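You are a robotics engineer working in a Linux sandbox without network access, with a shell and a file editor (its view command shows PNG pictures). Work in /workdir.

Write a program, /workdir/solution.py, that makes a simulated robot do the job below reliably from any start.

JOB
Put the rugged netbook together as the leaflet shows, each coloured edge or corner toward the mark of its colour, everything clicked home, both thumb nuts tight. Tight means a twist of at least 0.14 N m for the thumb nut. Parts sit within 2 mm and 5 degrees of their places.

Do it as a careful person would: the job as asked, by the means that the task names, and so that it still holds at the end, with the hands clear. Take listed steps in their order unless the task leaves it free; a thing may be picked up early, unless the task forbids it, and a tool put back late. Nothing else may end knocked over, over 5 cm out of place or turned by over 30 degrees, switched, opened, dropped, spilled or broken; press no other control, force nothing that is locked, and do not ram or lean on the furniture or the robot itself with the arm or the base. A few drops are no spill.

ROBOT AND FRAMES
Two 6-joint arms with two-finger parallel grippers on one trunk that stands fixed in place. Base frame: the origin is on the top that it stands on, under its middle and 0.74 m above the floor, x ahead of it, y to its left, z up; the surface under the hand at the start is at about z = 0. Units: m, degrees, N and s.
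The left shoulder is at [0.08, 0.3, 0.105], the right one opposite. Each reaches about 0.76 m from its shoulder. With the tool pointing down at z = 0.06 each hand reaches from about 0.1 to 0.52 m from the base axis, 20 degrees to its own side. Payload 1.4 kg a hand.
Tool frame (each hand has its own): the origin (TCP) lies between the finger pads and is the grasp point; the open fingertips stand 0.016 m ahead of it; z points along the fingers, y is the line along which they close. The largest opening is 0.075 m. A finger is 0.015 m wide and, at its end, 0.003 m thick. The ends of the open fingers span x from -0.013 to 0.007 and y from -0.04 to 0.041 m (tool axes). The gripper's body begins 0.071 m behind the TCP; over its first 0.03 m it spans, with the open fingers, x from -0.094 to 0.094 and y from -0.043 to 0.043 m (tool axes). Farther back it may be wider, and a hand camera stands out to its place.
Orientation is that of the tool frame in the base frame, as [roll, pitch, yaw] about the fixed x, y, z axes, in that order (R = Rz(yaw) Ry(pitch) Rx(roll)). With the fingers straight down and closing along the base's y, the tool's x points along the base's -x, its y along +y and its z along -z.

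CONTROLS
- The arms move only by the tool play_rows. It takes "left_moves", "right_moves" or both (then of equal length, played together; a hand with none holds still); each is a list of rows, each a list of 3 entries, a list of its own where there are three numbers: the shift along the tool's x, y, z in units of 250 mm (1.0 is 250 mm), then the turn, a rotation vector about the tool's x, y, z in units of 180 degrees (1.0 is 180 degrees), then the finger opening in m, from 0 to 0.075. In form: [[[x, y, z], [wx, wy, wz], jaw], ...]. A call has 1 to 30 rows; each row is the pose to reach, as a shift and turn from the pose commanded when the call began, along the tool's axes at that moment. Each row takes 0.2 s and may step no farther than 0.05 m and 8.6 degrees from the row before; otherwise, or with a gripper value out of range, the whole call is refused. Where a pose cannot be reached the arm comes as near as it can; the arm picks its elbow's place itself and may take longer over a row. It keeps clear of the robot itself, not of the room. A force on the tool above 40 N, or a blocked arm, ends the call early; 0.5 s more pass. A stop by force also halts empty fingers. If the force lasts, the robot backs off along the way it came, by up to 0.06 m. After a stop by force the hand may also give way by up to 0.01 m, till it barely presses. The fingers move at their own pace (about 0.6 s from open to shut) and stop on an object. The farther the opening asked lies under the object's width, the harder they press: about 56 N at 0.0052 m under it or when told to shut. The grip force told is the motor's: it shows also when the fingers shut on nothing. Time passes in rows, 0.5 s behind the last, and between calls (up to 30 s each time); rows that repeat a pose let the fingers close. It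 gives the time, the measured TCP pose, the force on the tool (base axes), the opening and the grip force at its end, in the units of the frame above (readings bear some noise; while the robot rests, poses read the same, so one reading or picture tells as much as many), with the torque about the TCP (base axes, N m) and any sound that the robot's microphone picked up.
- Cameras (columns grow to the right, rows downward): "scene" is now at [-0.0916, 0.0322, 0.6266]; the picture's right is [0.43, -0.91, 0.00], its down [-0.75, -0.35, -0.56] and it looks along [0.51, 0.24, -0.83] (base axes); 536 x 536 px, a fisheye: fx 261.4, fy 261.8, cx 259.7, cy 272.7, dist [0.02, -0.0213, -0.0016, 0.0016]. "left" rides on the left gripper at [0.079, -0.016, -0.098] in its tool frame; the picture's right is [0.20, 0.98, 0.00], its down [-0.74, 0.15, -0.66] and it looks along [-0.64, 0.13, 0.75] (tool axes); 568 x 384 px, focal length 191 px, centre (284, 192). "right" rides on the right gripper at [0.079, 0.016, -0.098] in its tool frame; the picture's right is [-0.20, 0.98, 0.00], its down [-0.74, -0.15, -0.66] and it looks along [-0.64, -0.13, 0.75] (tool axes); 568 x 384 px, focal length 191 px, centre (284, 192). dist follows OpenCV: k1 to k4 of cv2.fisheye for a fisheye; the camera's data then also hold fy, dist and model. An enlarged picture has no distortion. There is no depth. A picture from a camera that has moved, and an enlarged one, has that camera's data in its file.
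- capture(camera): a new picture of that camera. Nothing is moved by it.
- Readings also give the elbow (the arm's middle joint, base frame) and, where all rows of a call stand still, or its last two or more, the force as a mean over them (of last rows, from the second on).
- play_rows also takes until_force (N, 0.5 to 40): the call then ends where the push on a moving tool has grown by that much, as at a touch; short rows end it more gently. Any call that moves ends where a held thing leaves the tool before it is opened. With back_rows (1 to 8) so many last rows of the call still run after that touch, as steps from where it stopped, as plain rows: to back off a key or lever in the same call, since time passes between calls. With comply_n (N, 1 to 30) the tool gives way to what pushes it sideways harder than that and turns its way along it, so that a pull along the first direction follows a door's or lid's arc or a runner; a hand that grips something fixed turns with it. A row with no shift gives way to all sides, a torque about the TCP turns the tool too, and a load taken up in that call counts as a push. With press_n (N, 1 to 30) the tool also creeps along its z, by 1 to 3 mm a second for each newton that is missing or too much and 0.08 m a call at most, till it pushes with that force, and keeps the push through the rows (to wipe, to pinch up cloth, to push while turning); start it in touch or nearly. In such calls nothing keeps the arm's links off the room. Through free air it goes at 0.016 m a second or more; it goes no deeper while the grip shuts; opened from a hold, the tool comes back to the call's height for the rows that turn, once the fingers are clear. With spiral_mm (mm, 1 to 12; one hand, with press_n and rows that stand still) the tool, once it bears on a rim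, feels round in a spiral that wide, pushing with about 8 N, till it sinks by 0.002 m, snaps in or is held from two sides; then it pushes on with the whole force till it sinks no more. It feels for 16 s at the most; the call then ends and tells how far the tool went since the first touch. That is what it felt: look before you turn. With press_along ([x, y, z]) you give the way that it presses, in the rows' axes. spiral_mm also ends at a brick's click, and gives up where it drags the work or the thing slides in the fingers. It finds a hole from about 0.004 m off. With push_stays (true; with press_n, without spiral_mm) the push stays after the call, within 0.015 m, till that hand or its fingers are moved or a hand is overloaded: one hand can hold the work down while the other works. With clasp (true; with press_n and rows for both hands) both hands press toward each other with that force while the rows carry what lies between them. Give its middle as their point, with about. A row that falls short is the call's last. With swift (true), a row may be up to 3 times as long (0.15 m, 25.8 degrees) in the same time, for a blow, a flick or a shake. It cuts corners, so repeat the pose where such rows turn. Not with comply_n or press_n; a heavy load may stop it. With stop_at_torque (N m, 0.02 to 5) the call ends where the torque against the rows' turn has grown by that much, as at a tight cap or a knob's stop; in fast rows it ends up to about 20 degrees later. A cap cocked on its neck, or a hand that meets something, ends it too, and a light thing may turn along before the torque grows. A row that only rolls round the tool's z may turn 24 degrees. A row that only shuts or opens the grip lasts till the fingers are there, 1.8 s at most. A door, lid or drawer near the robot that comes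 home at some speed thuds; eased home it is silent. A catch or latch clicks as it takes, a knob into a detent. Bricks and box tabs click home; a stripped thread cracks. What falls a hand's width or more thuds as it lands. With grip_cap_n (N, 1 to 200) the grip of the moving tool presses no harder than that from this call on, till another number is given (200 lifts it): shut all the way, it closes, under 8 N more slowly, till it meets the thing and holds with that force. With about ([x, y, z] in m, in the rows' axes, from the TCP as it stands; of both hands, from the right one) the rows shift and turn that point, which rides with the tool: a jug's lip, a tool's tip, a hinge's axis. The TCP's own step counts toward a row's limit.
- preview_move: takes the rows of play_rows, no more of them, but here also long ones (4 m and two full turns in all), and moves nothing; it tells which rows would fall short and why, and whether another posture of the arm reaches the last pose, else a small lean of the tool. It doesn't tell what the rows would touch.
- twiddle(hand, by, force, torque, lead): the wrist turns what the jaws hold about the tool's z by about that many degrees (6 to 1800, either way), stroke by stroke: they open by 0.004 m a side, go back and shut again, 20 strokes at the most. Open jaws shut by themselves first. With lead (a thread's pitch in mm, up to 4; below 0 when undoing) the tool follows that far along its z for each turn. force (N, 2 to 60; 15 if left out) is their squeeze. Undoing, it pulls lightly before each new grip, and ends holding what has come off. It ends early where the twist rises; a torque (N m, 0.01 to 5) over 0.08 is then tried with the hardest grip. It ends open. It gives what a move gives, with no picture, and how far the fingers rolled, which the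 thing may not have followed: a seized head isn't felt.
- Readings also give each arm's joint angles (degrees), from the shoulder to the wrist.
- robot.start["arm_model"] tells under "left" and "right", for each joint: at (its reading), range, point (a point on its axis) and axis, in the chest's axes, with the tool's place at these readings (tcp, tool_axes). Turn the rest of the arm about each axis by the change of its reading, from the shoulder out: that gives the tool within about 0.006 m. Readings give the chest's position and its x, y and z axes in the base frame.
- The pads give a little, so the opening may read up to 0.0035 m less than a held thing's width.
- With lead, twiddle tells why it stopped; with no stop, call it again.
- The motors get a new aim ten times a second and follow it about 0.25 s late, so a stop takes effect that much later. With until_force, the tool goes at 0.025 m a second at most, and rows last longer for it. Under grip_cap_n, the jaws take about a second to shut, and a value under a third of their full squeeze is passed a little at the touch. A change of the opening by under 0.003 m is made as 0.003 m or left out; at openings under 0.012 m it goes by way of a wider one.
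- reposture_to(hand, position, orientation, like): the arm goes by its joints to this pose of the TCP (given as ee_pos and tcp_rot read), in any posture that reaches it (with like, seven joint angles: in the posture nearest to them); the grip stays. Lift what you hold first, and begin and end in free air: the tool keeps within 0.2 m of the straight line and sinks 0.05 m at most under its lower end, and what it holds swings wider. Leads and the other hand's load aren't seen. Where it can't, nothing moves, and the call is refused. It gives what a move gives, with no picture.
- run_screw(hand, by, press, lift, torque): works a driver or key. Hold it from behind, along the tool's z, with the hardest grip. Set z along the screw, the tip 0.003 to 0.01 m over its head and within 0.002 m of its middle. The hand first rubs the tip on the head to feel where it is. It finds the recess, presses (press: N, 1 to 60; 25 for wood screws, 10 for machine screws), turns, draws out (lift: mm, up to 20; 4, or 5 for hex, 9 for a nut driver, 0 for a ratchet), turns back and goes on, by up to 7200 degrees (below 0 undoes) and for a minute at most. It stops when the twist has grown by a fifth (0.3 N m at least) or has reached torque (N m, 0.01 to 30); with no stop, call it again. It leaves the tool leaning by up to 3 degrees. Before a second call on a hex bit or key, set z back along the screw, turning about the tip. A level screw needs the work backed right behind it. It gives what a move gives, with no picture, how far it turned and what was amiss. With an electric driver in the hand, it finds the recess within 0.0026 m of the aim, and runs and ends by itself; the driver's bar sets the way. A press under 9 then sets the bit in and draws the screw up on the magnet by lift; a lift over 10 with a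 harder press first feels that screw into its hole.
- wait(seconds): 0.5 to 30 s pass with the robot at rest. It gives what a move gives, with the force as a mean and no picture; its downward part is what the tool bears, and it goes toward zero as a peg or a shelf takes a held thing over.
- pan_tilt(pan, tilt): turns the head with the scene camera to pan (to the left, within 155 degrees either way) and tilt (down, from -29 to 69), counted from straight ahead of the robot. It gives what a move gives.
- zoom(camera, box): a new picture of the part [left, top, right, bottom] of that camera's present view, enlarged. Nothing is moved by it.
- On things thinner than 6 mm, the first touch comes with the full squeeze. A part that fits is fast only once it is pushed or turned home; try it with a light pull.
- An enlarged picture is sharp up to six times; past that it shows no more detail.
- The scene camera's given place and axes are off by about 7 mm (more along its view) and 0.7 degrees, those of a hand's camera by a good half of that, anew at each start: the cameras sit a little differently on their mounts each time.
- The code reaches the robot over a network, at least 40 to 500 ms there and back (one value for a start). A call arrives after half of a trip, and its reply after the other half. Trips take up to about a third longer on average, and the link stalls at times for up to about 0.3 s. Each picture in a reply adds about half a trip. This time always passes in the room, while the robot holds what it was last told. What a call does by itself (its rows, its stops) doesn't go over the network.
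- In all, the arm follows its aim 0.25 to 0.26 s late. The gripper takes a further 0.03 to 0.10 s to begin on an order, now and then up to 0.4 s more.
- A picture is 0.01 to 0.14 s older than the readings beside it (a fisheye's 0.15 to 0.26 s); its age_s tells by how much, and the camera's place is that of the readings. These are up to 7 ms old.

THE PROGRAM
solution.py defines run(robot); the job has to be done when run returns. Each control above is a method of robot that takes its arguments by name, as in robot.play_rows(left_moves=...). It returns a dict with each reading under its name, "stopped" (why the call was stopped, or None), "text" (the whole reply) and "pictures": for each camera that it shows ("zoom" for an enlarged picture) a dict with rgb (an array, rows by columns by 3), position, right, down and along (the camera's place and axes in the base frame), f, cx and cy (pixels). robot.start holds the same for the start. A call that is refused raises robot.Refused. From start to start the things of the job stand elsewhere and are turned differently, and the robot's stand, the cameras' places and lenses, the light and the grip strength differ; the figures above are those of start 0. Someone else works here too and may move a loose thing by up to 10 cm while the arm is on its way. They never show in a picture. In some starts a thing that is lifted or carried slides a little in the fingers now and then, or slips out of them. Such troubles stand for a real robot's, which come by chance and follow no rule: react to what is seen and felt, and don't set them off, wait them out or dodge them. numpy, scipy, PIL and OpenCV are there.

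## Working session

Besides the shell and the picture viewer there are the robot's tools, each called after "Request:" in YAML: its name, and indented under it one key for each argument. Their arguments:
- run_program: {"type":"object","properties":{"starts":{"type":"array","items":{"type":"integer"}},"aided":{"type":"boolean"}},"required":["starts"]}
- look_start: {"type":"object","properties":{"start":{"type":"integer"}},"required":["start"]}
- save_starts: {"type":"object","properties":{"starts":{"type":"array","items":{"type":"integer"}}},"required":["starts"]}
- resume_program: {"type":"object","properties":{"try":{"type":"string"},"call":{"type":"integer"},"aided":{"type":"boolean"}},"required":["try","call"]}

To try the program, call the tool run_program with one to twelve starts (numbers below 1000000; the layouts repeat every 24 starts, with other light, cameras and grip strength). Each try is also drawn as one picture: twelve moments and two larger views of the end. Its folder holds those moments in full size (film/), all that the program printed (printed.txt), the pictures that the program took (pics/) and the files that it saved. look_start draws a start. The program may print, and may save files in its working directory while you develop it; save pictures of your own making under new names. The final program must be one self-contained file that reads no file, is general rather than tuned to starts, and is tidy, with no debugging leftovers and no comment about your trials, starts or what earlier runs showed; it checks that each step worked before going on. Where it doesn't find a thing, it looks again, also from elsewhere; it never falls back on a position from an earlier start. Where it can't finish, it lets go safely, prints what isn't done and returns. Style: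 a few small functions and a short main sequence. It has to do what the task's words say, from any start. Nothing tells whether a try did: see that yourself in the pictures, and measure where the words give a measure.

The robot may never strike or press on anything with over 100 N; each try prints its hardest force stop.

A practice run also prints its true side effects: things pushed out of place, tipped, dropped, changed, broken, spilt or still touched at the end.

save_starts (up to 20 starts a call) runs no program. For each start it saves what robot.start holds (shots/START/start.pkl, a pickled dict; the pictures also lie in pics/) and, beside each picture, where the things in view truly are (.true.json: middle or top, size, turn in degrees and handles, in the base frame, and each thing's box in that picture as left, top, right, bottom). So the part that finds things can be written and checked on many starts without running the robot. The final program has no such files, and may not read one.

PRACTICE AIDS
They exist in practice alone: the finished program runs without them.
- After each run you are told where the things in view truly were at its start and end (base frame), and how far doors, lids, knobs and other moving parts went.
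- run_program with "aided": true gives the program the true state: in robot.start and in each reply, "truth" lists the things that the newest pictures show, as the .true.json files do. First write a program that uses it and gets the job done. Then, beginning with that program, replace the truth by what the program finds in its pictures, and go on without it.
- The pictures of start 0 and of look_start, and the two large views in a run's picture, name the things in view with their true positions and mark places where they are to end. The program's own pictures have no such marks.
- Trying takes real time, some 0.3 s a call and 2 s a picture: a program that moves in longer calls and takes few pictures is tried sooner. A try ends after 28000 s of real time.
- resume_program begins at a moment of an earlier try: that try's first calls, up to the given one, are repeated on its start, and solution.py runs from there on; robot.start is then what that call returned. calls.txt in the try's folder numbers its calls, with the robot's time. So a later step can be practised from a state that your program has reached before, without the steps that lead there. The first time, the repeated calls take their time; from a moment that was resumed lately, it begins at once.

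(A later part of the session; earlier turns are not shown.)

```bash
cd /workdir && cat dev/vis.py dev/shapes.py
```

```text
from collections import namedtuple
from functools import lru_cache
from itertools import accumulate, product

import cv2
import numpy as np
from scipy.spatial.transform import Rotation

MM = 0.001
UP = np.array([0.0, 0.0, 1.0])


# ---------------------------------------------------------------- poses (4 x 4 matrices)

def turn(vector):
    return cv2.Rodrigues(np.asarray(vector, float))[0]


def turn_of(matrix):
    return Rotation.from_matrix(matrix[:3, :3]).as_rotvec()


def pose(place=(0, 0, 0), rotation=np.eye(3)):
    result = np.eye(4)
    result[:3, :3], result[:3, 3] = rotation, place
    return result


def flat(x=0.0, y=0.0, z=0.0, yaw=0.0):
    return pose((x, y, z), turn(UP * np.radians(yaw)))


def inv(p):
    return pose(-p[:3, :3].T @ p[:3, 3], p[:3, :3].T)


def apply(p, points):
    return np.asarray(points) @ p[:3, :3].T + p[:3, 3]


def nudge(p, step):
    """The pose moved by a shift and a turn along its own axes."""
    return p @ pose(step[:3], turn(step[3:]))


def between(a, b):
    """The step that nudges pose a to pose b."""
    d = inv(a) @ b
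    return np.r_[d[:3, 3], turn_of(d)]


def yaw_of(p):
    return np.degrees(np.arctan2(p[1, 0], p[0, 0]))


def unit(v):
    return v / (np.linalg.norm(v, axis=-1, keepdims=True) + 1e-12)


def spread(mm, degrees):
    """Standard deviations of a pose along and about its own axes."""
    return np.r_[np.broadcast_to(mm, 3) * MM, np.radians(np.broadcast_to(degrees, 3))]


# ---------------------------------------------------------------- shapes made of convex blocks (given in mm)

def block(lower, upper, low, high, colour, traced=True):
    """A convex block between two level polygons. The edges of traced blocks are looked for in pictures."""
    rings = [np.c_[np.array(ring, float), np.full(len(ring), z)] * MM for ring, z in ((lower, low), (upper, high))]
    return *rings, np.array(colour, float), traced


def prism(corners, low, high, colour, traced=True):
    return block(corners, corners, low, high, colour, traced)


def oblong(x0, x1, y0, y1):
    return np.array([[x0, y0], [x1, y0], [x1, y1], [x0, y1]])


def slab(x0, x1, y0, y1, low, high, colour, traced=True):
    return prism(oblong(x0, x1, y0, y1), low, high, colour, traced)


def box(x, y, width, depth, low, high, colour, traced=True):
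    return slab(x - width / 2, x + width / 2, y - depth / 2, y + depth / 2, low, high, colour, traced)


def disc(x, y, width, low, high, colour, traced=True, depth=None):
    angles = np.arange(20) * np.pi / 10
    radii = np.array([width, depth or width]) / 2 * 1.008
    return prism(np.c_[np.cos(angles), np.sin(angles)] * radii + [x, y], low, high, colour, traced)


class Shape:
    """Convex blocks, kept as bounding planes and as points along their edges."""

    def __init__(self, blocks, spacing=1.5 * MM):
        self.blocks = blocks
        planes, colours, edges, self.first = [], [], [], []
        for lower, upper, colour, traced in blocks:
            low, high = lower[0, 2], upper[0, 2]
            along_lower, along_upper = np.roll(lower, -1, 0) - lower, np.roll(upper, -1, 0) - upper
            out = unit(np.cross(along_lower, upper - lower))
            self.first.append(len(planes))
            planes += [[0, 0, 1, high], [0, 0, -1, -low], *np.c_[out, (out * lower).sum(1)]]
            colours += [colour] + [0.6 * colour] * (len(lower) + 1)
            for i in range(len(lower) if traced else 0):
                lines = [(upper[i], along_upper[i], UP, out[i], 0)]
                if high - low > 0.6 * MM:
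                    lines += [(lower[i], along_lower[i], -UP, out[i], 0),
                              (lower[i], upper[i] - lower[i], out[i - 1], out[i], len(lower) > 8)]
                for origin, run, one, other, smooth in lines:
                    count = max(1, int(np.linalg.norm(run) / spacing))
                    points = origin + np.arange(1, count + 1)[:, None] / (count + 1) * run
                    edges.append(np.c_[points, np.tile([*unit(run), *one, *other, smooth], (count, 1))])
        self.planes, self.colours = np.array(planes, np.float32), np.array(colours)
        self.owner = np.searchsorted(self.first, np.arange(len(planes)), 'right') - 1
        self.edges = np.concatenate([np.zeros((0, 13)), *edges])
        self.corners = np.concatenate([ring for b in blocks for ring in b[:2]])

    def cast(self, eye, rays):
        """How far each ray runs to the shape, and the colour that it meets."""
        facing = rays.astype(np.float32) @ self.planes[:, :3].T
        facing[facing == 0] = 1e-9
        reach = (self.planes[:, 3] - self.planes[:, :3] @ eye.astype(np.float32)) / facing
        entries = np.where(facing < 0, reach, -np.inf)
        enter = np.maximum.reduceat(entries, self.first, axis=1)
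        leave = np.minimum.reduceat(np.where(facing > 0, reach, np.inf), self.first, axis=1)
        enter[(enter > leave) | (enter < 0)] = np.inf
        nearest = enter.argmin(1)
        face = np.where(self.owner == nearest[:, None], entries, -np.inf).argmax(1)
        return enter.min(1), self.colours[face]

    def gaps(self, points):
        """About how far each point lies from the shape; below zero inside it."""
        beyond = points.astype(np.float32) @ self.planes[:, :3].T - self.planes[:, 3]
        return np.maximum.reduceat(beyond, self.first, axis=1).min(1)


# ---------------------------------------------------------------- fitting a shape to pictures

class View:
    """One picture without distortion. Points are given in the camera's frame."""

    def __init__(self, picture):
        self.f, self.centre = picture['f'], np.array([picture['cx'], picture['cy']]) - 0.5
        self.rgb = cv2.GaussianBlur(picture['rgb'].astype(np.float32), (0, 0), 0.6)
        self.size = np.array(self.rgb.shape[1::-1])
        axes = np.array([picture['right'], picture['down'], picture['along']]).T
        self.told = pose(picture['position'], Rotation.from_matrix(axes).as_matrix())

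    def pixels(self, points):
        return self.f * points[..., :2] / np.maximum(points[..., 2:], 1e-3) + self.centre

    def rays(self, pixels):
        return np.c_[(pixels - self.centre) / self.f, np.ones(len(pixels))]

    def holds(self, pixels, margin=2):
        return ((pixels > margin) & (pixels < self.size - 1 - margin)).all(-1)

    def colours(self, pixels):
        grid = pixels.reshape(len(pixels), -1, 2).astype(np.float32)
        found = cv2.remap(self.rgb, grid, None, cv2.INTER_LINEAR, borderMode=cv2.BORDER_REPLICATE)
        return found.reshape(*pixels.shape[:-1], 3)


def trace(scene, rays, backdrop):
    """Depth and colour along camera rays; scene lists (shape, pose in the camera's frame)."""
    depth, colour = np.full(len(rays), np.inf), np.tile(np.array(backdrop, float), (len(rays), 1))
    for shape, place in scene:
        reach, met = shape.cast(inv(place)[:3, 3], rays @ place[:3, :3])
        nearer = reach < depth
        depth[nearer], colour[nearer] = reach[nearer], met[nearer]
    return depth, colour


def expected_edges(view, shape, place, others, most=700):
    """The edge points that the view should show: their indices, normals and changes of colour."""
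    edges = shape.edges
    sight = inv(place)[:3, 3] - edges[:, :3]
    one, other = (sight * edges[:, 6:9]).sum(1) > 0, (sight * edges[:, 9:12]).sum(1) > 0
    points = apply(place, edges[:, :3])
    pixels = view.pixels(points)
    index = np.flatnonzero(np.where(edges[:, 12] > 0, one != other, one | other) & view.holds(pixels, 4))
    index = np.random.default_rng(0).permutation(index)[:3 * most]
    points, pixels = points[index], pixels[index]
    ahead = view.pixels(points + 1e-4 * edges[index, 3:6] @ place[:3, :3].T)
    normals = unit(ahead - pixels)[:, ::-1] * [1, -1]
    rays = view.rays(np.r_[pixels, pixels + 1.2 * normals, pixels - 1.2 * normals])
    depth, colour = trace([(shape, place), *others], rays, (np.nan,) * 3)
    depth, colour = depth.reshape(3, -1), colour.reshape(3, -1, 3)
    change = colour[1] - colour[2]
    known = ~np.isnan(change[:, 0])
    shown = (depth[0] > points[:, 2] - 0.4 * MM) & (depth[1:].min(0) > points[:, 2] - 6 * MM)
    keep = np.flatnonzero(shown & (~known | (np.linalg.norm(change, axis=1) > 14)))[:most]
    return index[keep], normals[keep], change[keep]


def edge_strength(view, pixels, normals, change, reach):
    """How well the picture shows each expected edge, at half-pixel steps along its normal."""
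    steps = np.arange(-2 * reach - 2, 2 * reach + 3) / 2
    line = pixels[:, None] + steps[:, None] * normals[:, None]
    side = (normals[:, ::-1] * [1.2, -1.2])[:, None]
    profile = view.colours(line - side) + view.colours(line) + view.colours(line + side)
    slope = (profile[:, 4:] - profile[:, :-4]) / 3
    size = np.linalg.norm(slope, axis=2)
    agree = np.maximum((slope * unit(np.nan_to_num(change))[:, None]).sum(2), 0)
    return steps[2:-2], np.where(np.isnan(change[:, :1]), size, agree ** 2 / (size + 1e-6))


def edge_candidates(view, pixels, normals, change, reach, count=3):
    """Offsets along the normals of the clearest edges, and a weight for each."""
    steps, strength = edge_strength(view, pixels, normals, change, reach)
    before, here, after = strength[:, :-2], strength[:, 1:-1], strength[:, 2:]
    peaks = np.where((here >= before) & (here > after) & (here > 4), here, 0)
    offsets = steps[1:-1] + 0.25 * (before - after) / np.minimum(before - 2 * here + after, -1e-6)
    best = np.argsort(-peaks, 1)[:, :count]
    peaks, offsets = np.take_along_axis(peaks, best, 1), np.take_along_axis(offsets, best, 1)
    weights = peaks / (peaks + 15) * peaks / (peaks[:, :1] + 1e-6)
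    return np.where(peaks > 0, offsets, 0), weights


def edge_slopes(view, place, points, normals):
    """How each edge point moves along its normal, in pixels, when the pose is nudged."""
    seen = apply(place, points)
    slope = np.c_[normals, -(normals * seen[:, :2]).sum(1) / seen[:, 2]] * view.f / seen[:, 2:]
    slope = slope @ place[:3, :3]
    return np.c_[slope, np.cross(points, slope)]


def fit(view, shape, guess, doubt, others, reaches, start=None):
    """Fits the shape's pose in the camera's frame to its edges in the view.

    doubt gives the standard deviations of the guess, reaches how far to look in each round (mm).
    Returns the pose, the share of the expected edges that were found and the pose's covariance.
    """
    place, prior = guess if start is None else start, np.diag(doubt ** -2.0)
    share, information = 0.0, prior
    for reach in reaches:
        index, normals, change = expected_edges(view, shape, place, others)
        if len(index) < 12:
            return place, 0.0, np.diag(doubt ** 2)
        points = shape.edges[index, :3]
        seen, slopes = apply(place, points), edge_slopes(view, place, points, normals)
        span = max(2, int(round(reach * MM * view.f / np.median(seen[:, 2]))))
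        offsets, weights = edge_candidates(view, view.pixels(seen), normals, change, span)
        step, back = np.zeros(6), between(place, guess)
        for scale in np.maximum(np.geomspace(0.6, 0.15, 8) * span, 0.8):
            misses = offsets - (slopes @ step)[:, None]
            belief = weights / (1 + (misses / scale) ** 2) ** 2
            pick = belief.argmax(1)[:, None]
            weight = np.take_along_axis(belief, pick, 1)[:, 0] / (4 * scale ** 2)
            information = prior + (slopes.T * weight) @ slopes
            target = np.take_along_axis(offsets, pick, 1)[:, 0]
            step = np.linalg.solve(information, prior @ back + slopes.T @ (weight * target))
        place = nudge(place, step)
        share = np.mean(((np.abs(misses) < 1.3) & (weights > 0.1)).any(1))
    return place, share, np.linalg.inv(information)


def best_fit(view, shape, guess, doubt, others, reaches, tries, enough=0.85):
    """Fits from the guess and then, till enough edges are found, from other poses within the doubt."""
    steps, fits = np.random.default_rng(0).uniform(-1.5, 1.5, (tries, 6)) * doubt, []
    for step in [np.zeros(6), *steps]:
        found = fit(view, shape, guess, doubt, others, reaches, nudge(guess, step))
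        fits.append((found[1] - 0.02 * np.linalg.norm(between(guess, found[0]) / doubt), found))
        if found[1] > enough:
            break
    return max(fits, key=lambda pair: pair[0])[1]


# ---------------------------------------------------------------- searching for a shape on the bench

BLUE, PINK, UNKNOWN = (68, 95, 122), (160, 115, 121), (np.nan,) * 3


def tones(rgb):
    """Two measures of hue and one of brightness, all zero for the blue bench mat."""
    red, green, blue = np.moveaxis(np.log((np.asarray(rgb, np.float32) + 8) / (np.array(BLUE, np.float32) + 8)), -1, 0)
    return np.stack([red - green, blue - green, 0.1 * (red + 2 * green + blue)], -1)


def near_hue(found, colour, width):
    return np.linalg.norm((found - tones(colour))[..., :2], axis=-1) < width


def balanced(rgb, valid):
    """The tones without the camera's colour cast, going by the blue mat or else by the pink one."""
    found = tones(rgb)
    blue, pink = valid & near_hue(found, BLUE, 0.16), valid & near_hue(found, PINK, 0.13)
    if blue.sum() > 0.3 * pink.sum():
        return found - np.median(found[blue], 0)
    return found - np.median(found[pink], 0) + tones(PINK) if pink.any() else found


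def plane_grid(place, half, step, height):
    """A grid of points at the given height over a pose; rows run along its y, columns along its x."""
    count = np.ceil(np.broadcast_to(half, 2) / step).astype(int)
    x, y = np.meshgrid(np.arange(-count[0], count[0] + 1) * step, np.arange(-count[1], count[1] + 1) * step)
    return apply(place, np.stack([x, y, np.full(x.shape, height)], -1))


def rectify(view, grid, others):
    """At the grid's points: how the view differs from what lies beneath them, the tones of that, and which are seen."""
    pixels, sparse, size = view.pixels(grid), grid[1::3, 1::3], grid.shape[1::-1]
    depth, colour = trace(others, sparse.reshape(-1, 3), BLUE)
    clear = ((depth > 1 - 0.008 / sparse[..., 2].ravel()) & ~np.isnan(colour[:, 0])).reshape(sparse.shape[:2]).astype(np.uint8)
    valid = view.holds(pixels) & (grid[..., 2] > 0.01) & (cv2.resize(clear, size) > 0)
    beneath = cv2.resize(np.nan_to_num(tones(colour)).reshape(sparse.shape), size) * valid[..., None]
    found = balanced(view.colours(pixels), valid)
    found *= 1 - np.exp(-(np.linalg.norm((found - tones(PINK))[..., :2], axis=-1, keepdims=True) / 0.14) ** 4)
    return found * valid[..., None] - beneath, beneath, valid


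def likeness(found, beneath, valid, shape, place, grid, margin):
    """For each shift over the rectified picture: how much it looks like the shape does from the camera."""
    def slide(picture, pattern):
        return cv2.matchTemplate(picture.astype(np.float32), pattern, cv2.TM_CCORR)

    depth, colour = trace([(shape, place)], grid.reshape(-1, 3), BLUE)
    body = np.isfinite(depth).reshape(grid.shape[:2]).astype(np.float32)
    mask = cv2.dilate(body, cv2.getStructuringElement(cv2.MORPH_ELLIPSE, (2 * margin + 1,) * 2))
    wanted, body = (cv2.GaussianBlur(image, (0, 0), 0.7) for image in (tones(colour).reshape(grid.shape), body))
    power = (wanted ** 2).sum(2)
    seen, agreement = slide(valid, power), slide(found, wanted)
    scale = slide((found ** 2).sum(2), mask) + seen + 0.4 * (power.sum() - seen)
    if beneath.any():
        agreement -= slide((found * beneath).sum(2), body)
        scale += slide((beneath ** 2).sum(2), body ** 2) - 2 * slide(beneath, wanted * body[..., None])
    return 2 * agreement / (scale + 0.02 * power.sum())


def edge_maps(rgb):
    """For each of twelve directions: how clearly the picture shows an edge that runs that way."""
    maps = []
    for angle in np.radians(range(0, 180, 15)):
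        y, x = np.mgrid[-6:7, -6:7]
        along, across = x * np.cos(angle) + y * np.sin(angle), y * np.cos(angle) - x * np.sin(angle)
        kernel = across * np.exp(-along ** 2 / 18 - across ** 2 / 1.5)
        maps.append(np.linalg.norm(cv2.filter2D(rgb, -1, kernel / np.abs(kernel).sum()), axis=2))
    maps = np.maximum(maps - 0.6 * np.roll(maps, 6, 0), 0)
    return np.array([cv2.dilate(strength / (strength + 4), np.ones((3, 3))) for strength in maps.astype(np.float32)])


def outlined(maps, shape, place, yaw, step, shifts):
    """For each shift over the rectified picture: how clearly the upper edges of the turned shape show."""
    edges = shape.edges[shape.edges[:, 8] > 0.9]
    edges, eye, top = edges[::len(edges) // 120 + 1], inv(place)[:3, 3], shape.corners[:, 2].max()
    points = apply(flat(yaw=yaw), edges[:, :3])
    cells = (eye + (points - eye) * (top - eye[2]) / (points[:, 2:] - eye[2])) / step + maps.shape[1] // 2 - shifts
    ways = np.round((np.degrees(np.arctan2(edges[:, 4], edges[:, 3])) + yaw) / 15).astype(int) % 12
    size = 2 * shifts + 1
    return sum(maps[way, y:y + size, x:x + size] for way, (x, y, _) in zip(ways, cells.round().astype(int))) / len(ways)


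def search(view, shape, guess, radius, yaws, others, by_edges=False):
    """The likeliest of the shape's poses that lie level with the guess and within radius of it: (likeness, pose)."""
    extent = np.linalg.norm(shape.corners[:, :2], axis=1).max()
    step, top = max(extent / 36, 0.5 * MM, radius / 100, guess[2, 3] / view.f), shape.corners[:, 2].max()
    margin, shifts = int(round(3 * MM / step)) + 1, int(radius / step)
    grid = plane_grid(guess, extent + top + margin * step, step, top)
    wide = plane_grid(guess, (len(grid) // 2 + shifts - 0.1) * step, step, top)
    rectified = rectify(view, wide, others)
    scores = np.array([likeness(*rectified, shape, guess @ flat(yaw=yaw), grid, margin) for yaw in yaws])
    if by_edges:
        maps = edge_maps(view.colours(view.pixels(wide))) * rectified[2]
        scores = np.clip(scores, 0, 0.7) * [outlined(maps, shape, guess, yaw, step, shifts) for yaw in yaws]
    k, row, column = np.unravel_index(scores.argmax(), scores.shape)
    return scores.max(), guess @ flat((column - shifts) * step, (row - shifts) * step, 0, yaws[k])
from vis import *


# ---------------------------------------------------------------- the netbook and its parts
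# The netbook's frame lies on the middle of the mainboard, with y toward the battery bay. Each part's frame lies
# under its middle (the heat sink's under its plate), turned as the part sits in the netbook.

BOARD, GREEN, DARK, BLACK, GREY = (38, 72, 50), (40, 90, 55), (40, 40, 42), (15, 15, 15), (76, 77, 81)
WHITE, CREAM, STEEL, COPPER, TAN = (190, 190, 188), (160, 157, 145), (130, 130, 130), (150, 85, 40), (160, 135, 85)
YELLOW, ORANGE, RED, NAVY, PURPLE = (175, 145, 35), (195, 95, 25), (160, 30, 35), (35, 62, 115), (62, 40, 95)
RIM, FLOOR = 14.8, -20.6
BOARD_HEIGHT = 23.5 * MM
STUDS = [(36, 68.5), (36, -68.5)]
PEGS = [(-137, -66.5), (-137, 117.4), (137, -66.5), (137, 117.4)]


def holes(places, width, top, colour=BLACK):
    return [disc(x, y, width, top, top + 0.05, colour) for x, y in places]


def brackets(x, y, width, depth, leg):
    """The four corner brackets round a seat."""
    corners = [(x + i * (width / 2 + 3), y + j * (depth / 2 + 3), i, j) for i, j in product((1, -1), repeat=2)]
    return [slab(*sorted([u, u - i * a]), *sorted([v, v - j * b]), 0, 4.7, DARK, False)
            for u, v, i, j in corners for a, b in ((leg + 2.5, 2.5), (2.5, leg + 2.5))]


def pins(x, y, dx, dy, top):
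    return [box(x + k * dx, y + k * dy, 2.6, 2.6, 0, top, STEEL, False) for k in (1, -1)]


NETBOOK = Shape([
    slab(-127, 127, -80, 80, FLOOR, 0, BOARD, False), slab(-103.5, 103.5, 83.25, 132.65, FLOOR, -3, GREY),
    slab(-149.4, -122.2, -82.4, 132.65, FLOOR, RIM, GREY), slab(122.2, 149.4, -82.4, 132.65, FLOOR, RIM, GREY),
    slab(-122.2, 122.2, -82.4, -77.65, FLOOR, RIM, GREY), slab(-122.2, 122.2, 77.6, 83.25, FLOOR, RIM, GREY),
    slab(-122.2, -103.5, 83.25, 132.65, FLOOR, RIM, GREY), slab(103.5, 122.2, 83.25, 132.65, FLOOR, RIM, GREY),
    slab(126, 146.15, -4.6, 55.65, RIM, RIM + 0.15, WHITE), slab(46.85, 79.05, 78.55, 83.75, RIM, RIM + 0.3, ORANGE),
    box(-16.05, 45.5, 32.9, 32.9, 0, 2, TAN), prism([[-45.15, 63.3], [-33.75, 74.65], [-45.15, 74.65]], 0, 0.2, WHITE),
    box(80, 50.55, 34.15, 5, 0, 0.55, ORANGE), box(105.55, 65.5, 6, 10, 0, 0.55, RED), disc(33, 38.5, 16, 0, 2.45, DARK),
    box(-4.05, 11.7, 56, 4, 0, 2, YELLOW), box(-4.05, -1.45, 60, 22.2, 0, 1.95, DARK),
    box(-4.05, -32.35, 56, 4, 0, 2, YELLOW), box(-4.05, -45.5, 60, 22.2, 0, 1.95, DARK),
    box(-80.1, -13.95, 20, 4, 0, 2, YELLOW), box(-80.1, -26.5, 23.9, 21.1, 0, 1.95, DARK),
    *[box(x, y, side, side, 0, 0.9, DARK)
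      for x, y, side in [(-95, 65.5, 9.9), (60, 61.5, 8.9), (-50.1, -22.5, 7.9), (42, -14.5, 11.9)]],
    *[disc(x, y, 12, 0, 15, GREY) for x, y in STUDS], *[disc(x, y, 5, 15, 25, (160,) * 3) for x, y in STUDS],
    *[disc(x, y, 6.85, RIM, 18.4, (55,) * 3) for x, y in PEGS],
    *brackets(-16.05, 45.5, 35, 35, 4.1), *brackets(-4.05, -1.5, 67.6, 30, 5), *brackets(-4.05, -45.5, 67.6, 30, 5),
    *brackets(-80.1, -26.5, 30, 26.8, 4), *brackets(80, 9.5, 54, 78.5, 9.8), *brackets(92, 65.5, 14, 16, 2.5),
    *[box(33 + i * 8.7, 38.5 + j * 8.7, 5, 5, 0, 6.2, DARK, False) for i, j in product((1, -1), repeat=2)],
    *pins(-77.9, 19.5, 21, 21, 7), *pins(-16.05, 45.5, 24, 14, 14.4), *pins(-78, -55.5, 24, 0, 8),
    *pins(78, -55.5, 24, 0, 8)], 2 * MM)

HULL = Shape([slab(-151, 151, -84, 134, FLOOR, RIM + 1, UNKNOWN, False)])

SHAPES = {
    'fan': Shape([box(0, 0, 50, 50, 0, 10.7, DARK), disc(0, 0, 18.2, 10.7, 11, STEEL),
                  *holes([(21, 21), (-21, -21)], 4.2, 10.7)], MM),
    'processor': Shape([box(0, 0, 35, 35, 0, 1.8, GREEN), box(0, 0, 24, 24, 1.8, 3, STEEL),
                        prism([[-17.1, 7.3], [-7.3, 17.1], [-17.1, 17.1]], 1.8, 1.95, WHITE)], MM),
    'heat sink': Shape([box(0, 0, 60.4, 40.2, 0, 3, COPPER), *holes([(24, 14), (-24, -14)], 3.8, 3),
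                        slab(-5, 15, -3.8, 3.8, 3, 6, COPPER, False), slab(-102.7, -24, 8.3, 15.85, 3, 6, COPPER),
                        slab(-102.7, -95.2, -3.5, 8.3, 3, 6, COPPER), slab(-102.8, -89.9, -50, -3.5, -2.3, 8, COPPER)]),
    'clip': Shape([box(0, 0, 65.8, 10.8, 0, 2.5, BLUE, False), box(0, 0, 65.8, 10.8, 2.5, 2.6, STEEL),
                   *holes([(27.8, 0), (-27.8, 0)], 3.9, 2.6, BLUE)], MM),
    'coin cell': Shape([disc(0, 0, 20, 0, 3.1, BLUE, False), disc(0, 0, 20, 3.1, 3.2, STEEL)], MM),
    'wireless card': Shape([box(0, 0, 30, 26.9, 0, 1.3, PURPLE), slab(-13.1, 13.1, 9.1, 13.4, 1.3, 1.45, YELLOW),
                            box(0, -2, 24, 18, 1.3, 3.2, STEEL), box(0, -2, 20.1, 13.1, 3.2, 3.3, WHITE)], MM),
    'memory': Shape([box(0, 0, 67.8, 29.9, 0, 1.4, NAVY), slab(-31.3, 31.3, 11.05, 14.85, 1.4, 1.55, YELLOW),
                     *[box(x, -1.7, 11.1, 14.1, 1.4, 2.8, DARK) for x in (-22.2, -8.05, 8.05, 22.2)],
                     box(-15.1, -1.7, 24.3, 10.3, 2.8, 2.9, WHITE)], MM),
    'speaker': Shape([box(0, 0, 56, 15.8, 0, 12, DARK), disc(0, 0, 29, 12, 12.2, STEEL, depth=11.2),
                      *holes([(24, 0), (-24, 0)], 4.1, 12)], MM),
    'inlet': Shape([box(0, 0, 13.8, 16, 0, 12, CREAM), slab(2.75, 6.85, -7.3, 7.3, 12, 12.1, RED)], 0.7 * MM),
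    'disk': Shape([box(0, 0, 54, 78.3, 0, 8.4, BLUE, False), box(0, 0, 54, 78.3, 8.4, 8.5, STEEL),
                   slab(-22.1, 22.1, -28.4, 11.8, 8.5, 8.6, WHITE), slab(-20, 20, 36.15, 39, 8.5, 8.8, ORANGE)]),
    'cover': Shape([box(0, 0, 250, 164.2, 0, 2, GREY), box(0, 0, 129, 13, 2, 12, GREY, False),
                    slab(-78.4, -22, -58.2, -31.9, 2, 2.1, WHITE), *holes(STUDS, 6.5, 2, BLUE),
                    *[box(-80.2, 29 + 5 * k, 40, 2.2, 2, 2.1, DARK, abs(k) == 3) for k in range(-3, 4)]], 2 * MM),
    'nut': Shape([disc(0, 0, 19.9, 0, 9, BLUE, False), disc(0, 0, 19.9, 9, 9.1, STEEL),
                  *holes([(0, 0)], 5.65, 9.1, (40, 55, 70))], MM),
    'battery': Shape([box(0, 0, 206, 47.4, 0, 20, DARK), slab(-81, -20.7, -12.8, -4.9, 20, 20.1, WHITE),
                      slab(47.5, 80.9, -24, -21.2, 1, 20.3, ORANGE)], 2 * MM),
    'foot': Shape([disc(0, 0, 18, 0, 11.5, ORANGE), disc(0, 0, 15, 11.5, 13, ORANGE, False)], MM),
}

# What else stands about: the leaflet from the middle of its lower edge, the pink mat from its middle, and the robot's
# own mast and arm bases.
LEAFLET = Shape([block(oblong(-5, 200, -213, 213), oblong(128, 150, -213, 213), 0, 270, UNKNOWN, False)])
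PINK_MAT = Shape([box(0, 0, 212, 238, 0, 2, PINK, False)])
STANDS = Shape([disc(-8, 0, 112, 0, 12, UNKNOWN, False),
                block(oblong(-60, 34, -42, 42), oblong(-160, -50, -42, 42), 0, 400, UNKNOWN, False),
                *[disc(60, y, 100, 0, 170, UNKNOWN, False) for y in (300, -300)],
                *[box(60, y, 84, 220, 0, 2, UNKNOWN, False) for y in (300, -300)]])


@lru_cache(200)
def fingers(width):
    """Both fingers in the hand's frame at this opening (m)."""
    levels = [(0, 6, -0.15, 2.93), (26.3, 29.3, 0.75, 7.54), (66, 64.2, 3.34, 24.3)]
    blocks = []
    for side in (1, -1):
        rings = [oblong(-6, back, *sorted(side * (width / MM / 2 + np.array(faces)))) for _, back, *faces in levels]
        blocks += [block(rings[k], rings[k + 1], levels[k][0], levels[k + 1][0], (60, 60, 60)) for k in (0, 1)]
    return Shape(blocks, MM)
```

```bash
cd /workdir && cat dev/arm.py dev/plan.py
```

```text
from shapes import *
from devlog import log, show, U


# ---------------------------------------------------------------- the arms
# An arm's six angles: heading, upper arm, forearm and wrist pitch, wrist lean, roll. The hand's frame lies between
# the ends of the fingertips, with z up along the fingers, y along their closing line and the camera toward -x.

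AXES = np.array([[0, 0, 1], [0, 1, 0], [0, 1, 0], [0, 1, 0], [1, 0, 0], [0, 0, 1]], float)
HAND_IN_TOOL = pose((1 * MM, 0, 16 * MM), np.diag([-1.0, 1, -1]))
STIFFNESS = np.array([80, 80, 80, 10, 10, 10])
PLAY = np.radians([0.32, 1.05, 0.9, 0.72, 0.86, 0.72])
WIDE, CRUISE, WRIST_TORQUE, MOST_GIVE = 0.075, 0.065, 3.2, 0.15
PARKED = np.radians([0, -40, 85, -135, 0, 0])
FOLD = np.radians(130)

# Balls round the gripper, the camera, its stalk and its line of sight: x, y, z in the hand's frame and radius.
GRIPPER = MM * np.array([[44, 0, 115, 62], [20, 30, 85, 30], [20, -30, 85, 30], [45, 0, 170, 45], [-79, 0, 114, 36],
                         [-45, 0, 160, 25], [-26, 0, 38, 3], [-52, 0, 76, 3]])


class Mishap(Exception):
    """A step didn't work."""


def ball_gap(balls, obstacles):
    """The least gap between the balls and the obstacles, which are (shape, pose) pairs."""
    return min((shape.gaps(apply(inv(place), balls[:, :3])) - balls[:, 3]).min() for shape, place in obstacles)


class Chain:
    """The geometry of one arm."""

    def __init__(self, start, side):
        model, used = start['arm_model'][side], [0, 1, 3, 4, 5, 6]
        points, axes = np.array(model['point'])[used] + start['chest position'], np.array(model['axis'])[used]
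        hand = pose(np.add(model['tcp'], start['chest position']), np.array(model['tool_axes']).T) @ HAND_IN_TOOL
        wrist = points[5] + axes[5] * (axes[5] @ (points[4] - points[5]))
        lengths = np.linalg.norm(np.diff([*points[1:4], wrist], axis=0), axis=1)
        self.links = np.array([[*points[0, :2], points[1, 2]], [np.linalg.norm((points[1] - points[0])[:2]), 0, 0],
                               UP * lengths[0], UP * lengths[1], -UP * lengths[2], 0 * UP, -apply(inv(hand), wrist)])
        self.rest = self.angles(hand)
        signs = np.sign((self.jacobian(self.rest)[3:].T * axes).sum(1))
        ranges = np.array(model['range'])[used] - np.array(model['at'])[used, None]
        self.limits = np.sort(self.rest[:, None] + signs[:, None] * np.radians(ranges)).T

    def frames(self, angles):
        steps = [pose(link, turn(axis * angle)) for link, axis, angle in zip(self.links, AXES, angles)]
        return np.array(list(accumulate([*steps, pose(self.links[6])], np.matmul)))

    def hand(self, angles):
        return self.frames(angles)[-1]

    def jacobian(self, angles):
        frames = self.frames(angles)
        axes = (frames[:6, :3, :3] @ AXES[:, :, None])[:, :, 0]
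        return np.c_[np.cross(axes, frames[6, :3, 3] - frames[:6, :3, 3]), axes].T

    def angles(self, hand):
        """The angles for one hand pose or an array of them; NaN where the arm is too short."""
        x, y, z = np.moveaxis(hand[..., :3, 3] - hand[..., :3, :3] @ self.links[6] - self.links[0], -1, 0)
        heading = np.arctan2(y, x)
        cos, sin = np.cos(heading)[..., None], np.sin(heading)[..., None]
        ahead, aside = cos * hand[..., 0, :3] + sin * hand[..., 1, :3], cos * hand[..., 1, :3] - sin * hand[..., 0, :3]
        pitch = np.arctan2(ahead[..., 2], hand[..., 2, 2])
        upper, fore, drop = self.links[2:5, 2]
        out, high = np.hypot(x, y) - self.links[1, 0] - drop * np.sin(pitch), z - drop * np.cos(pitch)
        bend = (out ** 2 + high ** 2 - upper ** 2 - fore ** 2) / (2 * upper * fore)
        elbow = np.arccos(np.where(np.abs(bend) < 1, bend, np.nan))
        shoulder = np.arctan2(out, high) - np.arctan2(fore * np.sin(elbow), upper + fore * np.cos(elbow))
        return np.stack([heading, shoulder, elbow, pitch - shoulder - elbow, -np.arcsin(np.clip(aside[..., 2], -1, 1)),
                         np.arctan2(aside[..., 0], aside[..., 1])], -1)

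    def room(self, angles):
        """How many degrees the angles keep from their limits and from folding the hand onto the upper arm."""
        spare = np.minimum(np.minimum(angles - self.limits[0], self.limits[1] - angles).min(-1), FOLD - angles[..., 2])
        return np.degrees(np.nan_to_num(spare, nan=-1))


class Arm:
    """One arm with its camera. Poses are the hand's true ones; angles are those that the motors read."""

    def __init__(self, robot, side, furniture):
        self.robot, self.side, self.chain, self.furniture = robot, side, Chain(robot.start, side), furniture
        self.offsets, self.gains, self.drift = np.zeros(6), np.ones(6), np.eye(4)
        self.play, self.sag = PLAY.copy(), np.zeros(6)
        self.jaw, self.held, self.grasp, self.clicked = WIDE, None, None, False
        self.base = flat(*self.chain.links[0, :2])
        self.inward = -np.sign(self.base[1, 3])
        self.ready = self.solve(self.base @ flat(0, 0, 0.1, 10 * self.inward) @ flat(0.28))
        self.read(robot.start)
        self.command = self.angles
        self.mount = self.told_mount = inv(self.hand()) @ View(robot.start['pictures'][side]).told

    def listen(self, reply):
        heard = str(reply.get('heard'))
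        self.clicked = 'snap' in heard or self.clicked and 'pop' not in heard

    def read(self, reply):
        self.reply, self.width = reply, reply[self.side + '_width']
        log('reply', reply)
        self.listen(reply)
        rotation = Rotation.from_euler('xyz', reply[self.side + '_tcp_rot'], degrees=True).as_matrix()
        self.angles = self.chain.angles(pose(reply[self.side + '_ee_pos'], rotation) @ HAND_IN_TOOL)

    def bent(self, angles):
        return self.chain.rest + self.offsets + self.gains * (angles - self.chain.rest)

    def hand(self, angles=None):
        return self.drift @ self.chain.hand(self.bent(self.angles if angles is None else angles))

    def solve(self, hand):
        return self.chain.rest + (self.chain.angles(inv(self.drift) @ hand) - self.chain.rest - self.offsets) / self.gains

    def balls(self, angles, loaded=True):
        """Balls that enclose the forearm, the wrist and the gripper, and points on the fingers' ends and the load."""
        *_, elbow, wrist, lean, _, hand = self.drift @ self.chain.frames(self.bent(angles))
        links = np.r_[np.linspace(elbow[:3, 3], wrist[:3, 3], 5), [lean[:3, 3]]]
        points = [[0, self.jaw / 2, 0], [0, -self.jaw / 2, 0]]
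        if self.held and loaded:
            points = np.r_[points, apply(inv(self.grasp), self.held.shape.edges[::10, :3])]
        return np.r_[np.c_[links, np.full(6, 0.05)], np.c_[apply(hand, GRIPPER[:, :3]), GRIPPER[:, 3]],
                     np.c_[apply(hand, points), np.zeros(len(points))]]

    def send(self, commands, rests=2, **options):
        """Plays the commanded angles as rows."""
        steps = [self.command]
        for command in commands:
            command = np.clip(command, *(self.chain.limits + [[0.01], [-0.01]]))
            gap = between(self.chain.hand(steps[-1]), self.chain.hand(command))
            count = int(max(np.linalg.norm(gap[:3]) / 0.042, np.linalg.norm(gap[3:]) / 0.13)) + 1
            steps += list(np.linspace(steps[-1], command, count + 1)[1:])
        steps = steps[1:] + steps[-1:] * rests
        for first in range(0, len(steps), 30):
            origin = self.chain.hand(self.command) @ inv(HAND_IN_TOOL)
            moves = [between(origin, self.chain.hand(step) @ inv(HAND_IN_TOOL)) for step in steps[first:first + 30]]
            rows = [[(move[:3] / 0.25).tolist(), (move[3:] / np.pi).tolist(), float(self.jaw)] for move in moves]
            self.read(self.robot.play_rows(**{self.side + '_moves': rows}, **options))
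            self.command = steps[first:first + 30][-1]
            trouble = self.reply['stopped'] or next((key for key in self.reply if 'out of reach' in key), None)
            if trouble:
                self.restart(self.reach(flat(z=0.01) @ self.hand()))
                raise Mishap(f'the {self.side} arm was stopped: {trouble}')

    def restart(self, angles):
        """Goes to these angles by an absolute command, since a stop of either arm leaves the last one unknown."""
        tool = self.chain.hand(angles) @ inv(HAND_IN_TOOL)
        turned = Rotation.from_matrix(tool[:3, :3]).as_euler('xyz', degrees=True)
        self.read(self.robot.reposture_to(hand=self.side, position=tool[:3, 3].tolist(), orientation=turned.tolist()))
        self.command = angles

    def friction(self, angles):
        """How far each joint trails its command; at the shoulder that grows with the arm's outreach."""
        return self.play * [1, np.clip(-self.chain.jacobian(angles)[2, 1] / 0.33, 0.5, 1.5), 1, 1, 1, 1]

    def bear(self, angles):
        """Allows for the weight of the held part at this posture."""
        self.sag = self.chain.jacobian(angles)[2] * (self.held.weight if self.held else 0) / STIFFNESS

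    def follow(self, path, rests=3, ease=False):
        """Leads the joints through these angles, each commanded ahead by its friction; returns the ways they last went.

        With ease, the last row takes that lead off again.
        """
        at, commands, way = self.angles, [], np.zeros(6)
        for angles in path:
            moving, lead = np.abs(angles - at) > np.radians(0.1), self.friction(angles)
            turned = np.where(moving, np.sign(angles - at), way)
            if (turned != way).any() and len(path) > 1:
                commands.append(at + self.sag + turned * lead * 0.8)
            at, way = np.where(moving, angles, at), turned
            commands.append(at + self.sag + way * lead)
        before = self.angles
        self.send(commands + commands[-1:] * (rests - ease) + [at + self.sag] * ease, 0)
        log('move', self.side, int(ease), *[np.degrees(v).round(2).tolist() for v in (at, at - before, at - self.angles, way / 57.3, self.play, self.sag)])
        return way

    def adjust(self, path):
        """Makes a short move in free air, and learns from how far the joints miss its end."""
        moved = np.abs(path[-1] - self.angles) > 0.004
        way = self.follow(path, ease=True)
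        miss = np.clip(path[-1] - self.angles, -0.02, 0.02) * moved
        small = np.clip(miss, -0.005, 0.005)
        self.play = np.clip(self.play + 0.15 * way * small, 0.6 * PLAY, 1.5 * PLAY)
        self.sag = np.clip(self.sag + 0.6 * miss - 0.45 * small, -0.025, 0.025)

    def reach(self, hand):
        """The angles for this pose or, where a joint can't follow, for its place with the least lean in or out."""
        across = np.cross(unit((hand[:3, 3] - self.base[:3, 3]) * [1, 1, 0]), UP)
        leans = sorted(range(-20, 70), key=abs)
        angles = self.solve(np.array([pose(hand[:3, 3], turn(across * np.radians(lean)) @ hand[:3, :3]) for lean in leans]))
        room = self.chain.room(angles * [1, 1, 1, 1, 1, 0])
        return angles[np.argmax(room > min(2, room.max() - 0.1))]

    def polar(self, angles):
        """The hand's bearing from the arm's base, its distance and height, its turn from that bearing and its lean."""
        hand = inv(self.base) @ self.hand(angles)
        x, y, z = hand[:3, 3]
        yaw, pitch, roll = Rotation.from_matrix(hand[:3, :3]).as_euler('ZYX')
        twist = angles[5] + (yaw - np.arctan2(y, x) - angles[5] + np.pi) % (2 * np.pi) - np.pi
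        return np.array([np.arctan2(y, x), np.hypot(x, y), z, twist, pitch, roll])

    def passing(self, polar):
        """The angles for a pose on the way, raised so far that the hand and its load clear all that lies about."""
        bearing, distance, height, twist, pitch, roll = polar
        hand = self.base @ flat(yaw=np.degrees(bearing)) @ pose(
            (distance, 0, height), Rotation.from_euler('ZYX', [twist, pitch, roll]).as_matrix())
        for _ in range(2):
            balls = self.balls(self.reach(hand))
            hand[2, 3] += max(CRUISE - (balls[:, 2] - 0.7 * balls[:, 3]).min(), 0)
        return self.reach(hand)

    def route(self, first, last):
        """A way between two postures that rises, swings over and comes down; and its gap to the furniture."""
        ends, best = [self.polar(first), self.polar(last)], (-np.inf, None)
        for farthest, extra in ((0.42, 0), (0.33, 0), (0.36, 0.05), (0.27, 0.03)):
            stops = ends[:]
            if best[1] or np.abs((ends[1] - ends[0]) * [1, 3, 0, 0.5, 0.5, 0.5]).max() > 0.2:
                inner = np.sort(self.inward * np.array([0.05, 1.15]))
                stops[1:1] = [np.r_[np.clip(bearing, *inner), np.clip(distance, 0.27, farthest), CRUISE + extra, rest]
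                              for bearing, distance, _, *rest in ends]
            way = [self.passing(polar) for a, b in zip(stops, stops[1:]) for polar in np.linspace(
                a, b, int(np.abs((b - a) * [1.4, 4, 0, 1, 1, 1]).max() / 0.12) + 2)[1:]]
            way = [self.passing(ends[0]), *way]
            gap = ball_gap(np.concatenate([self.balls(angles) for angles in way]), self.furniture)
            if gap > best[0] + 2 * MM:
                best = gap, [*self.straight(first, way[0]), *way[1:], *self.straight(way[-1], last)]
            if gap > 0.01:
                break
        return best

    def straight(self, first, last, step=0.018):
        """Angles along the straight line between two postures."""
        here, way = self.hand(first), between(self.hand(first), self.hand(last))
        count = int(np.linalg.norm(way[:3]) / step) + 1
        return [self.reach(nudge(here, way * k / count)) for k in range(1, count)] + [last]

    def travel(self, angles):
        if self.hand()[2, 3] > 0.25:
            self.restart(self.ready)
        gap, way = self.route(self.angles, angles)
        log('route', gap * 1e3, len(way))
        self.bear(angles)
        self.follow(way, ease=True)

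    def park(self):
        """Folds the arm upward, out of the other arm's way and the scene camera's sight."""
        if self.hand()[2, 3] < 0.25:
            self.travel(self.ready)
            self.follow([PARKED], rests=0)

    def line(self, hand):
        """Angles for a slow move along a straight line to this pose."""
        return self.straight(self.angles, self.reach(hand), 0.006)

    def rise(self, height, rests=1):
        self.bear(self.angles)
        self.follow(self.line(flat(z=height) @ self.hand()), rests)

    def swung(self, angles, height):
        """The angles with the shoulder alone turned so far that the hand is at this height."""
        angles = angles.copy()
        for _ in range(3):
            angles[1] += (height - self.hand(angles)[2, 3]) / self.chain.jacobian(angles)[2, 1]
        return angles

    def lower(self, height):
        """Brings the hand to this height by the shoulder alone, which leaves the other joints held by their friction."""
        count = int(abs(height - self.hand()[2, 3]) / 0.005) + 1
        self.follow(np.linspace(self.angles, self.swung(self.angles, height), count + 1)[1:])

    def strength(self, angles):
        """How hard the hand can press down in this posture before the wrist or the whole arm gives too far."""
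        levers = self.chain.jacobian(angles)[2]
        return min(WRIST_TORQUE / np.linalg.norm(levers[3:5]), MOST_GIVE / (levers ** 2 / STIFFNESS).sum())

    def press(self, *forces):
        """Loads the joints so that the resting hand presses straight down, with each force in turn till a click."""
        last = 0
        for force in np.unique(np.minimum(forces, self.strength(self.angles))):
            resting = self.angles + self.sag + self.friction(self.angles) * [0, 1, 0, 0, 0, 0]
            load = -self.chain.jacobian(self.angles)[2] / STIFFNESS
            self.send([resting + load * step for step in np.linspace(last, force, int((force - last) / 5) + 2)[1:]])
            log('pressed', force, self.reply.get(self.side + '_mean force'), self.clicked, self.hand()[:3, 3] * 1e3)
            last = force
            if self.clicked:
                break
        self.send(np.linspace(self.command, self.angles + self.sag, int(last / 12) + 2)[1:], rests=1)

    def grip(self, opening, **options):
        """Moves the fingers, with the strain taken off the joints."""
        self.jaw = min(opening, WIDE)
        self.send([self.angles + self.sag], **options)

    def look(self, points=None, margin=0.0):
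        """A picture by the hand's camera, enlarged till it just holds the points with a margin round them."""
        lens = self.robot.start['pictures'][self.side]
        centre = half = middle = np.array([lens['cx'], lens['cy']])
        if points is not None:
            seen = apply(inv(self.hand() @ self.mount), points)
            corners = np.concatenate([(seen[:, :2] + k * margin) / np.maximum(seen[:, 2:], 0.02) for k in (1, -1)])
            corners = np.clip(centre + lens['f'] * corners, 0, 2 * centre)
            half = centre * np.clip((np.ptp(corners, axis=0) / (2 * centre)).max(), 0.2, 1)
            middle = np.clip((corners.min(0) + corners.max(0)) / 2, half, 2 * centre - half)
        if half[0] < 0.95 * centre[0]:
            reply = self.robot.zoom(camera=self.side, box=[*(middle - half).tolist(), *(middle + half).tolist()])
        else:
            reply = self.robot.capture(camera=self.side)
        self.listen(reply)
        log('truth', reply)
        view = View(*reply['pictures'].values())
        self.angles = self.chain.angles(view.told @ inv(self.told_mount))
        view.place, view.blind = self.hand() @ self.mount, [(fingers(self.width), inv(self.mount))]
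        return view
from arm import *


# ---------------------------------------------------------------- what goes where, and how it can be held

Kind = namedtuple('Kind', 'turns lever perch weight proud push grips')
Seat = namedtuple('Seat', 'kind place entry')
Hold = namedtuple('Hold', 'strain arm hand grasp width')

# For each kind of part: how many turns leave it looking the same; how far out its guides lie and how high it is laid
# out (mm); its weight (N); how far above its seat it comes to rest (mm); whether it is pushed home while held or when
# free; and its grips as the place of the fingertips, the turn of the closing line from the part's y, and the width.
KINDS = {
    'fan': Kind(2, 30, 0, 0, 0, None, [(0, 0, 2.5, 0, 50), (0, 0, 2.5, 90, 50)]),
    'processor': Kind(1, 18, 12, 0, 0, None, [(0, 0, -1, 0, 35), (0, 0, -1, 90, 35)]),
    'heat sink': Kind(1, 28, 3, 1, 0, None, [(-6, 0, 0, 0, 40.2), (10, 0, 0, 0, 40.2), (0, -8, 0, 90, 60.4)]),
    'clip': Kind(2, 28, 12, 0, 2, 'held', [(0, 0, -0.5, 90, 65.8), (0, 0, 0, 0, 10.8)]),
    'coin cell': Kind(24, 0, 12, 0, 2, 'free', [(0, 0, 0.6, 0, 20)]),
    'wireless card': Kind(1, 15, 12, 0, 2, 'free', [(0, 0, -1.2, 0, 26.9), (0, 0, -1.2, 90, 30)]),
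    'memory': Kind(1, 34, 12, 0, 2, 'free', [(0, 0, -1.2, 0, 29.9), (0, 0, -1.2, 90, 67.8)]),
    'speaker': Kind(2, 24, 0, 0, 0, None, [(0, 0, 3.5, 0, 15.8), (0, 0, 3.5, 90, 56)]),
    'inlet': Kind(1, 8, 0, 0, 0, 'held', [(0, -3, 7.5, 90, 13.8)]),
    'disk': Kind(1, 39, 0, 0.5, 0, None, [(0, 0, 2, 90, 54)]),
    'cover': Kind(1, 70, 0, 1.2, 0, None, [(0, 0, 4, 0, 13)]),
    'nut': Kind(24, 0, 0, 0, 4, None, [(0, 0, 2.5, 0, 19.6)]),
    'battery': Kind(1, 60, 0, 3, 7.5, 'held', [(0, 0, 16, 0, 47.4)]),
    'foot': Kind(24, 0, 0, 0, 0.5, 'free', [(0, 0, 3.5, 0, 18)]),
    'fingertips': Kind(24, 0, 0, 0, 0, 'held', [(0, 0, 0, 0, 0)]),
}

# The leaflet's order: the kind, its place in the netbook (mm and degrees) and the height at which its guides begin.
SEATS = [Seat(kind, flat(x * MM, y * MM, z * MM, yaw), entry * MM) for kind, x, y, z, yaw, entry in [
    ('fan', -77.9, 19.5, 0, 0, 7), ('processor', -16.05, 45.5, 2, 0, 4.7), ('heat sink', -16.05, 45.5, 5, 0, 14.4),
    ('clip', -16.05, 45.5, 11, 30.26, 14.4), ('coin cell', 33, 38.5, 2.45, 0, 6.2),
    ('wireless card', -80.1, -26.5, 2, 0, 4.7), ('memory', -4.05, -1.5, 2, 0, 4.7), ('memory', -4.05, -45.5, 2, 0, 4.7),
    ('speaker', -78, -55.5, 0, 0, 8), ('speaker', 78, -55.5, 0, 0, 8), ('inlet', 92, 65.5, 0, 0, 4.7),
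    ('disk', 80, 9.5, 0, 0, 4.7), ('cover', 0, 0, 15, 0, 25), *[('nut', x, y, 17, 0, 25) for x, y in STUDS],
    ('battery', 0, 108, -3, 0, 14.8), *[('foot', x, y, RIM, 0, 18.4) for x, y in PEGS]]]


@lru_cache(None)
def grasps(kind):
    """Hand poses in the part's frame with width and lean: each grip from both sides, leaning about the closing line."""
    return [(flat(x * MM, y * MM, z * MM, yaw + side) @ pose(rotation=turn([0, np.radians(lean), 0]))
             @ flat(-np.clip(lean / 25, -1, 1) * 5 * MM), width * MM, lean)
            for (x, y, z, yaw, width), side, lean in product(KINDS[kind].grips, (0, 180), range(-45, 46, 5))]


def finger_gap(hand, opening, things):
    """The least gap between the fingers and the things, which are (shape, pose) pairs."""
    own, gaps = fingers(round(min(opening, WIDE), 3)), [0.01]
    points = np.r_[own.edges[own.edges[:, 2] < 0.03][::2, :3], own.corners]
    for shape, place in things:
        relative = inv(place) @ hand
        if np.linalg.norm(relative[:2, 3]) < 0.08 + np.linalg.norm(shape.corners, axis=1).max():
            gaps += [shape.gaps(apply(relative, points)).min(), own.gaps(apply(inv(relative), shape.corners)).min()]
    return min(gaps)


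def widest(hand, width, things):
    """An opening of the fingers that shares the free space between the part and the things round it."""
    gap = finger_gap(hand, width + 3 * MM, things)
    return next((width + spare for spare in np.array([18, 13, 9, 6]) * MM
                 if finger_gap(hand, width + spare, things) > min(spare / 4, gap - 0.1 * MM)), width + 4 * MM)


def holds(arms, kind, place, things, spare, lift=0.0, among=None, near=None):
    """The easiest way for each arm and grasp to hold a part at this place, with the jaws opened by spare.

    With a lift the place is a seat, over which the fingers may stay that much higher.
    """
    found, turns = {}, KINDS[kind].turns
    places = np.array([place @ flat(yaw=360 * k / turns) for k in range(turns)])
    for arm, (number, (grasp, width, lean)) in product(arms, enumerate(grasps(kind))):
        if among is not None and (arm.side, number) not in among:
            continue
        hands = places @ grasp
        angles = arm.solve(hands)
        room = np.minimum(arm.chain.room(angles), arm.chain.room(arm.solve(flat(z=0.02) @ hands)) + 2)
        strains = 6 / np.maximum(room, 1) + (lean / 15) ** 2 + np.maximum(0.8 - angles[:, 2], 0) * 4
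        if near:
            strains += np.abs(angles - arm.angles).max(1) if arm is near else 2
        for k in sorted(np.flatnonzero(room > 3), key=strains.__getitem__):
            balls = arm.balls(angles[k], loaded=False)[:-2]
            space = min(ball_gap(balls, arm.furniture), (balls[:, 2] - balls[:, 3]).min())
            gap = finger_gap(flat(z=lift) @ hands[k], width + spare, things) if space > 0 else 0
            if gap > 0.2 * MM and ball_gap(balls[balls[:, 3] > 0.01], things) > -5 * MM:
                crowding = 12 * MM / (gap + 2 * MM) + 0.01 / (space + 0.004)
                weakness = max(34 - arm.strength(angles[k]), 0) / 3 * (lift > 0 and KINDS[kind].push == 'held')
                found[arm.side, number] = Hold(strains[k] + crowding + weakness, arm, hands[k], grasp, width)
                break
    return found


def reachable(hold):
    """Whether there is a clear way to the hold."""
    arm = hold.arm
    return arm.route(arm.ready, arm.solve(hold.hand))[0] > -2 * MM


def easiest(starts, ends):
    """The easiest pair of holds that share arm and grasp, with their strain first; or None."""
    pairs = sorted([(starts[key].strain + ends[key].strain, starts[key], ends[key]) for key in starts if key in ends],
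                   key=lambda pair: pair[0])
    return next((pair for pair in pairs[:12] if reachable(pair[1])), None)
```

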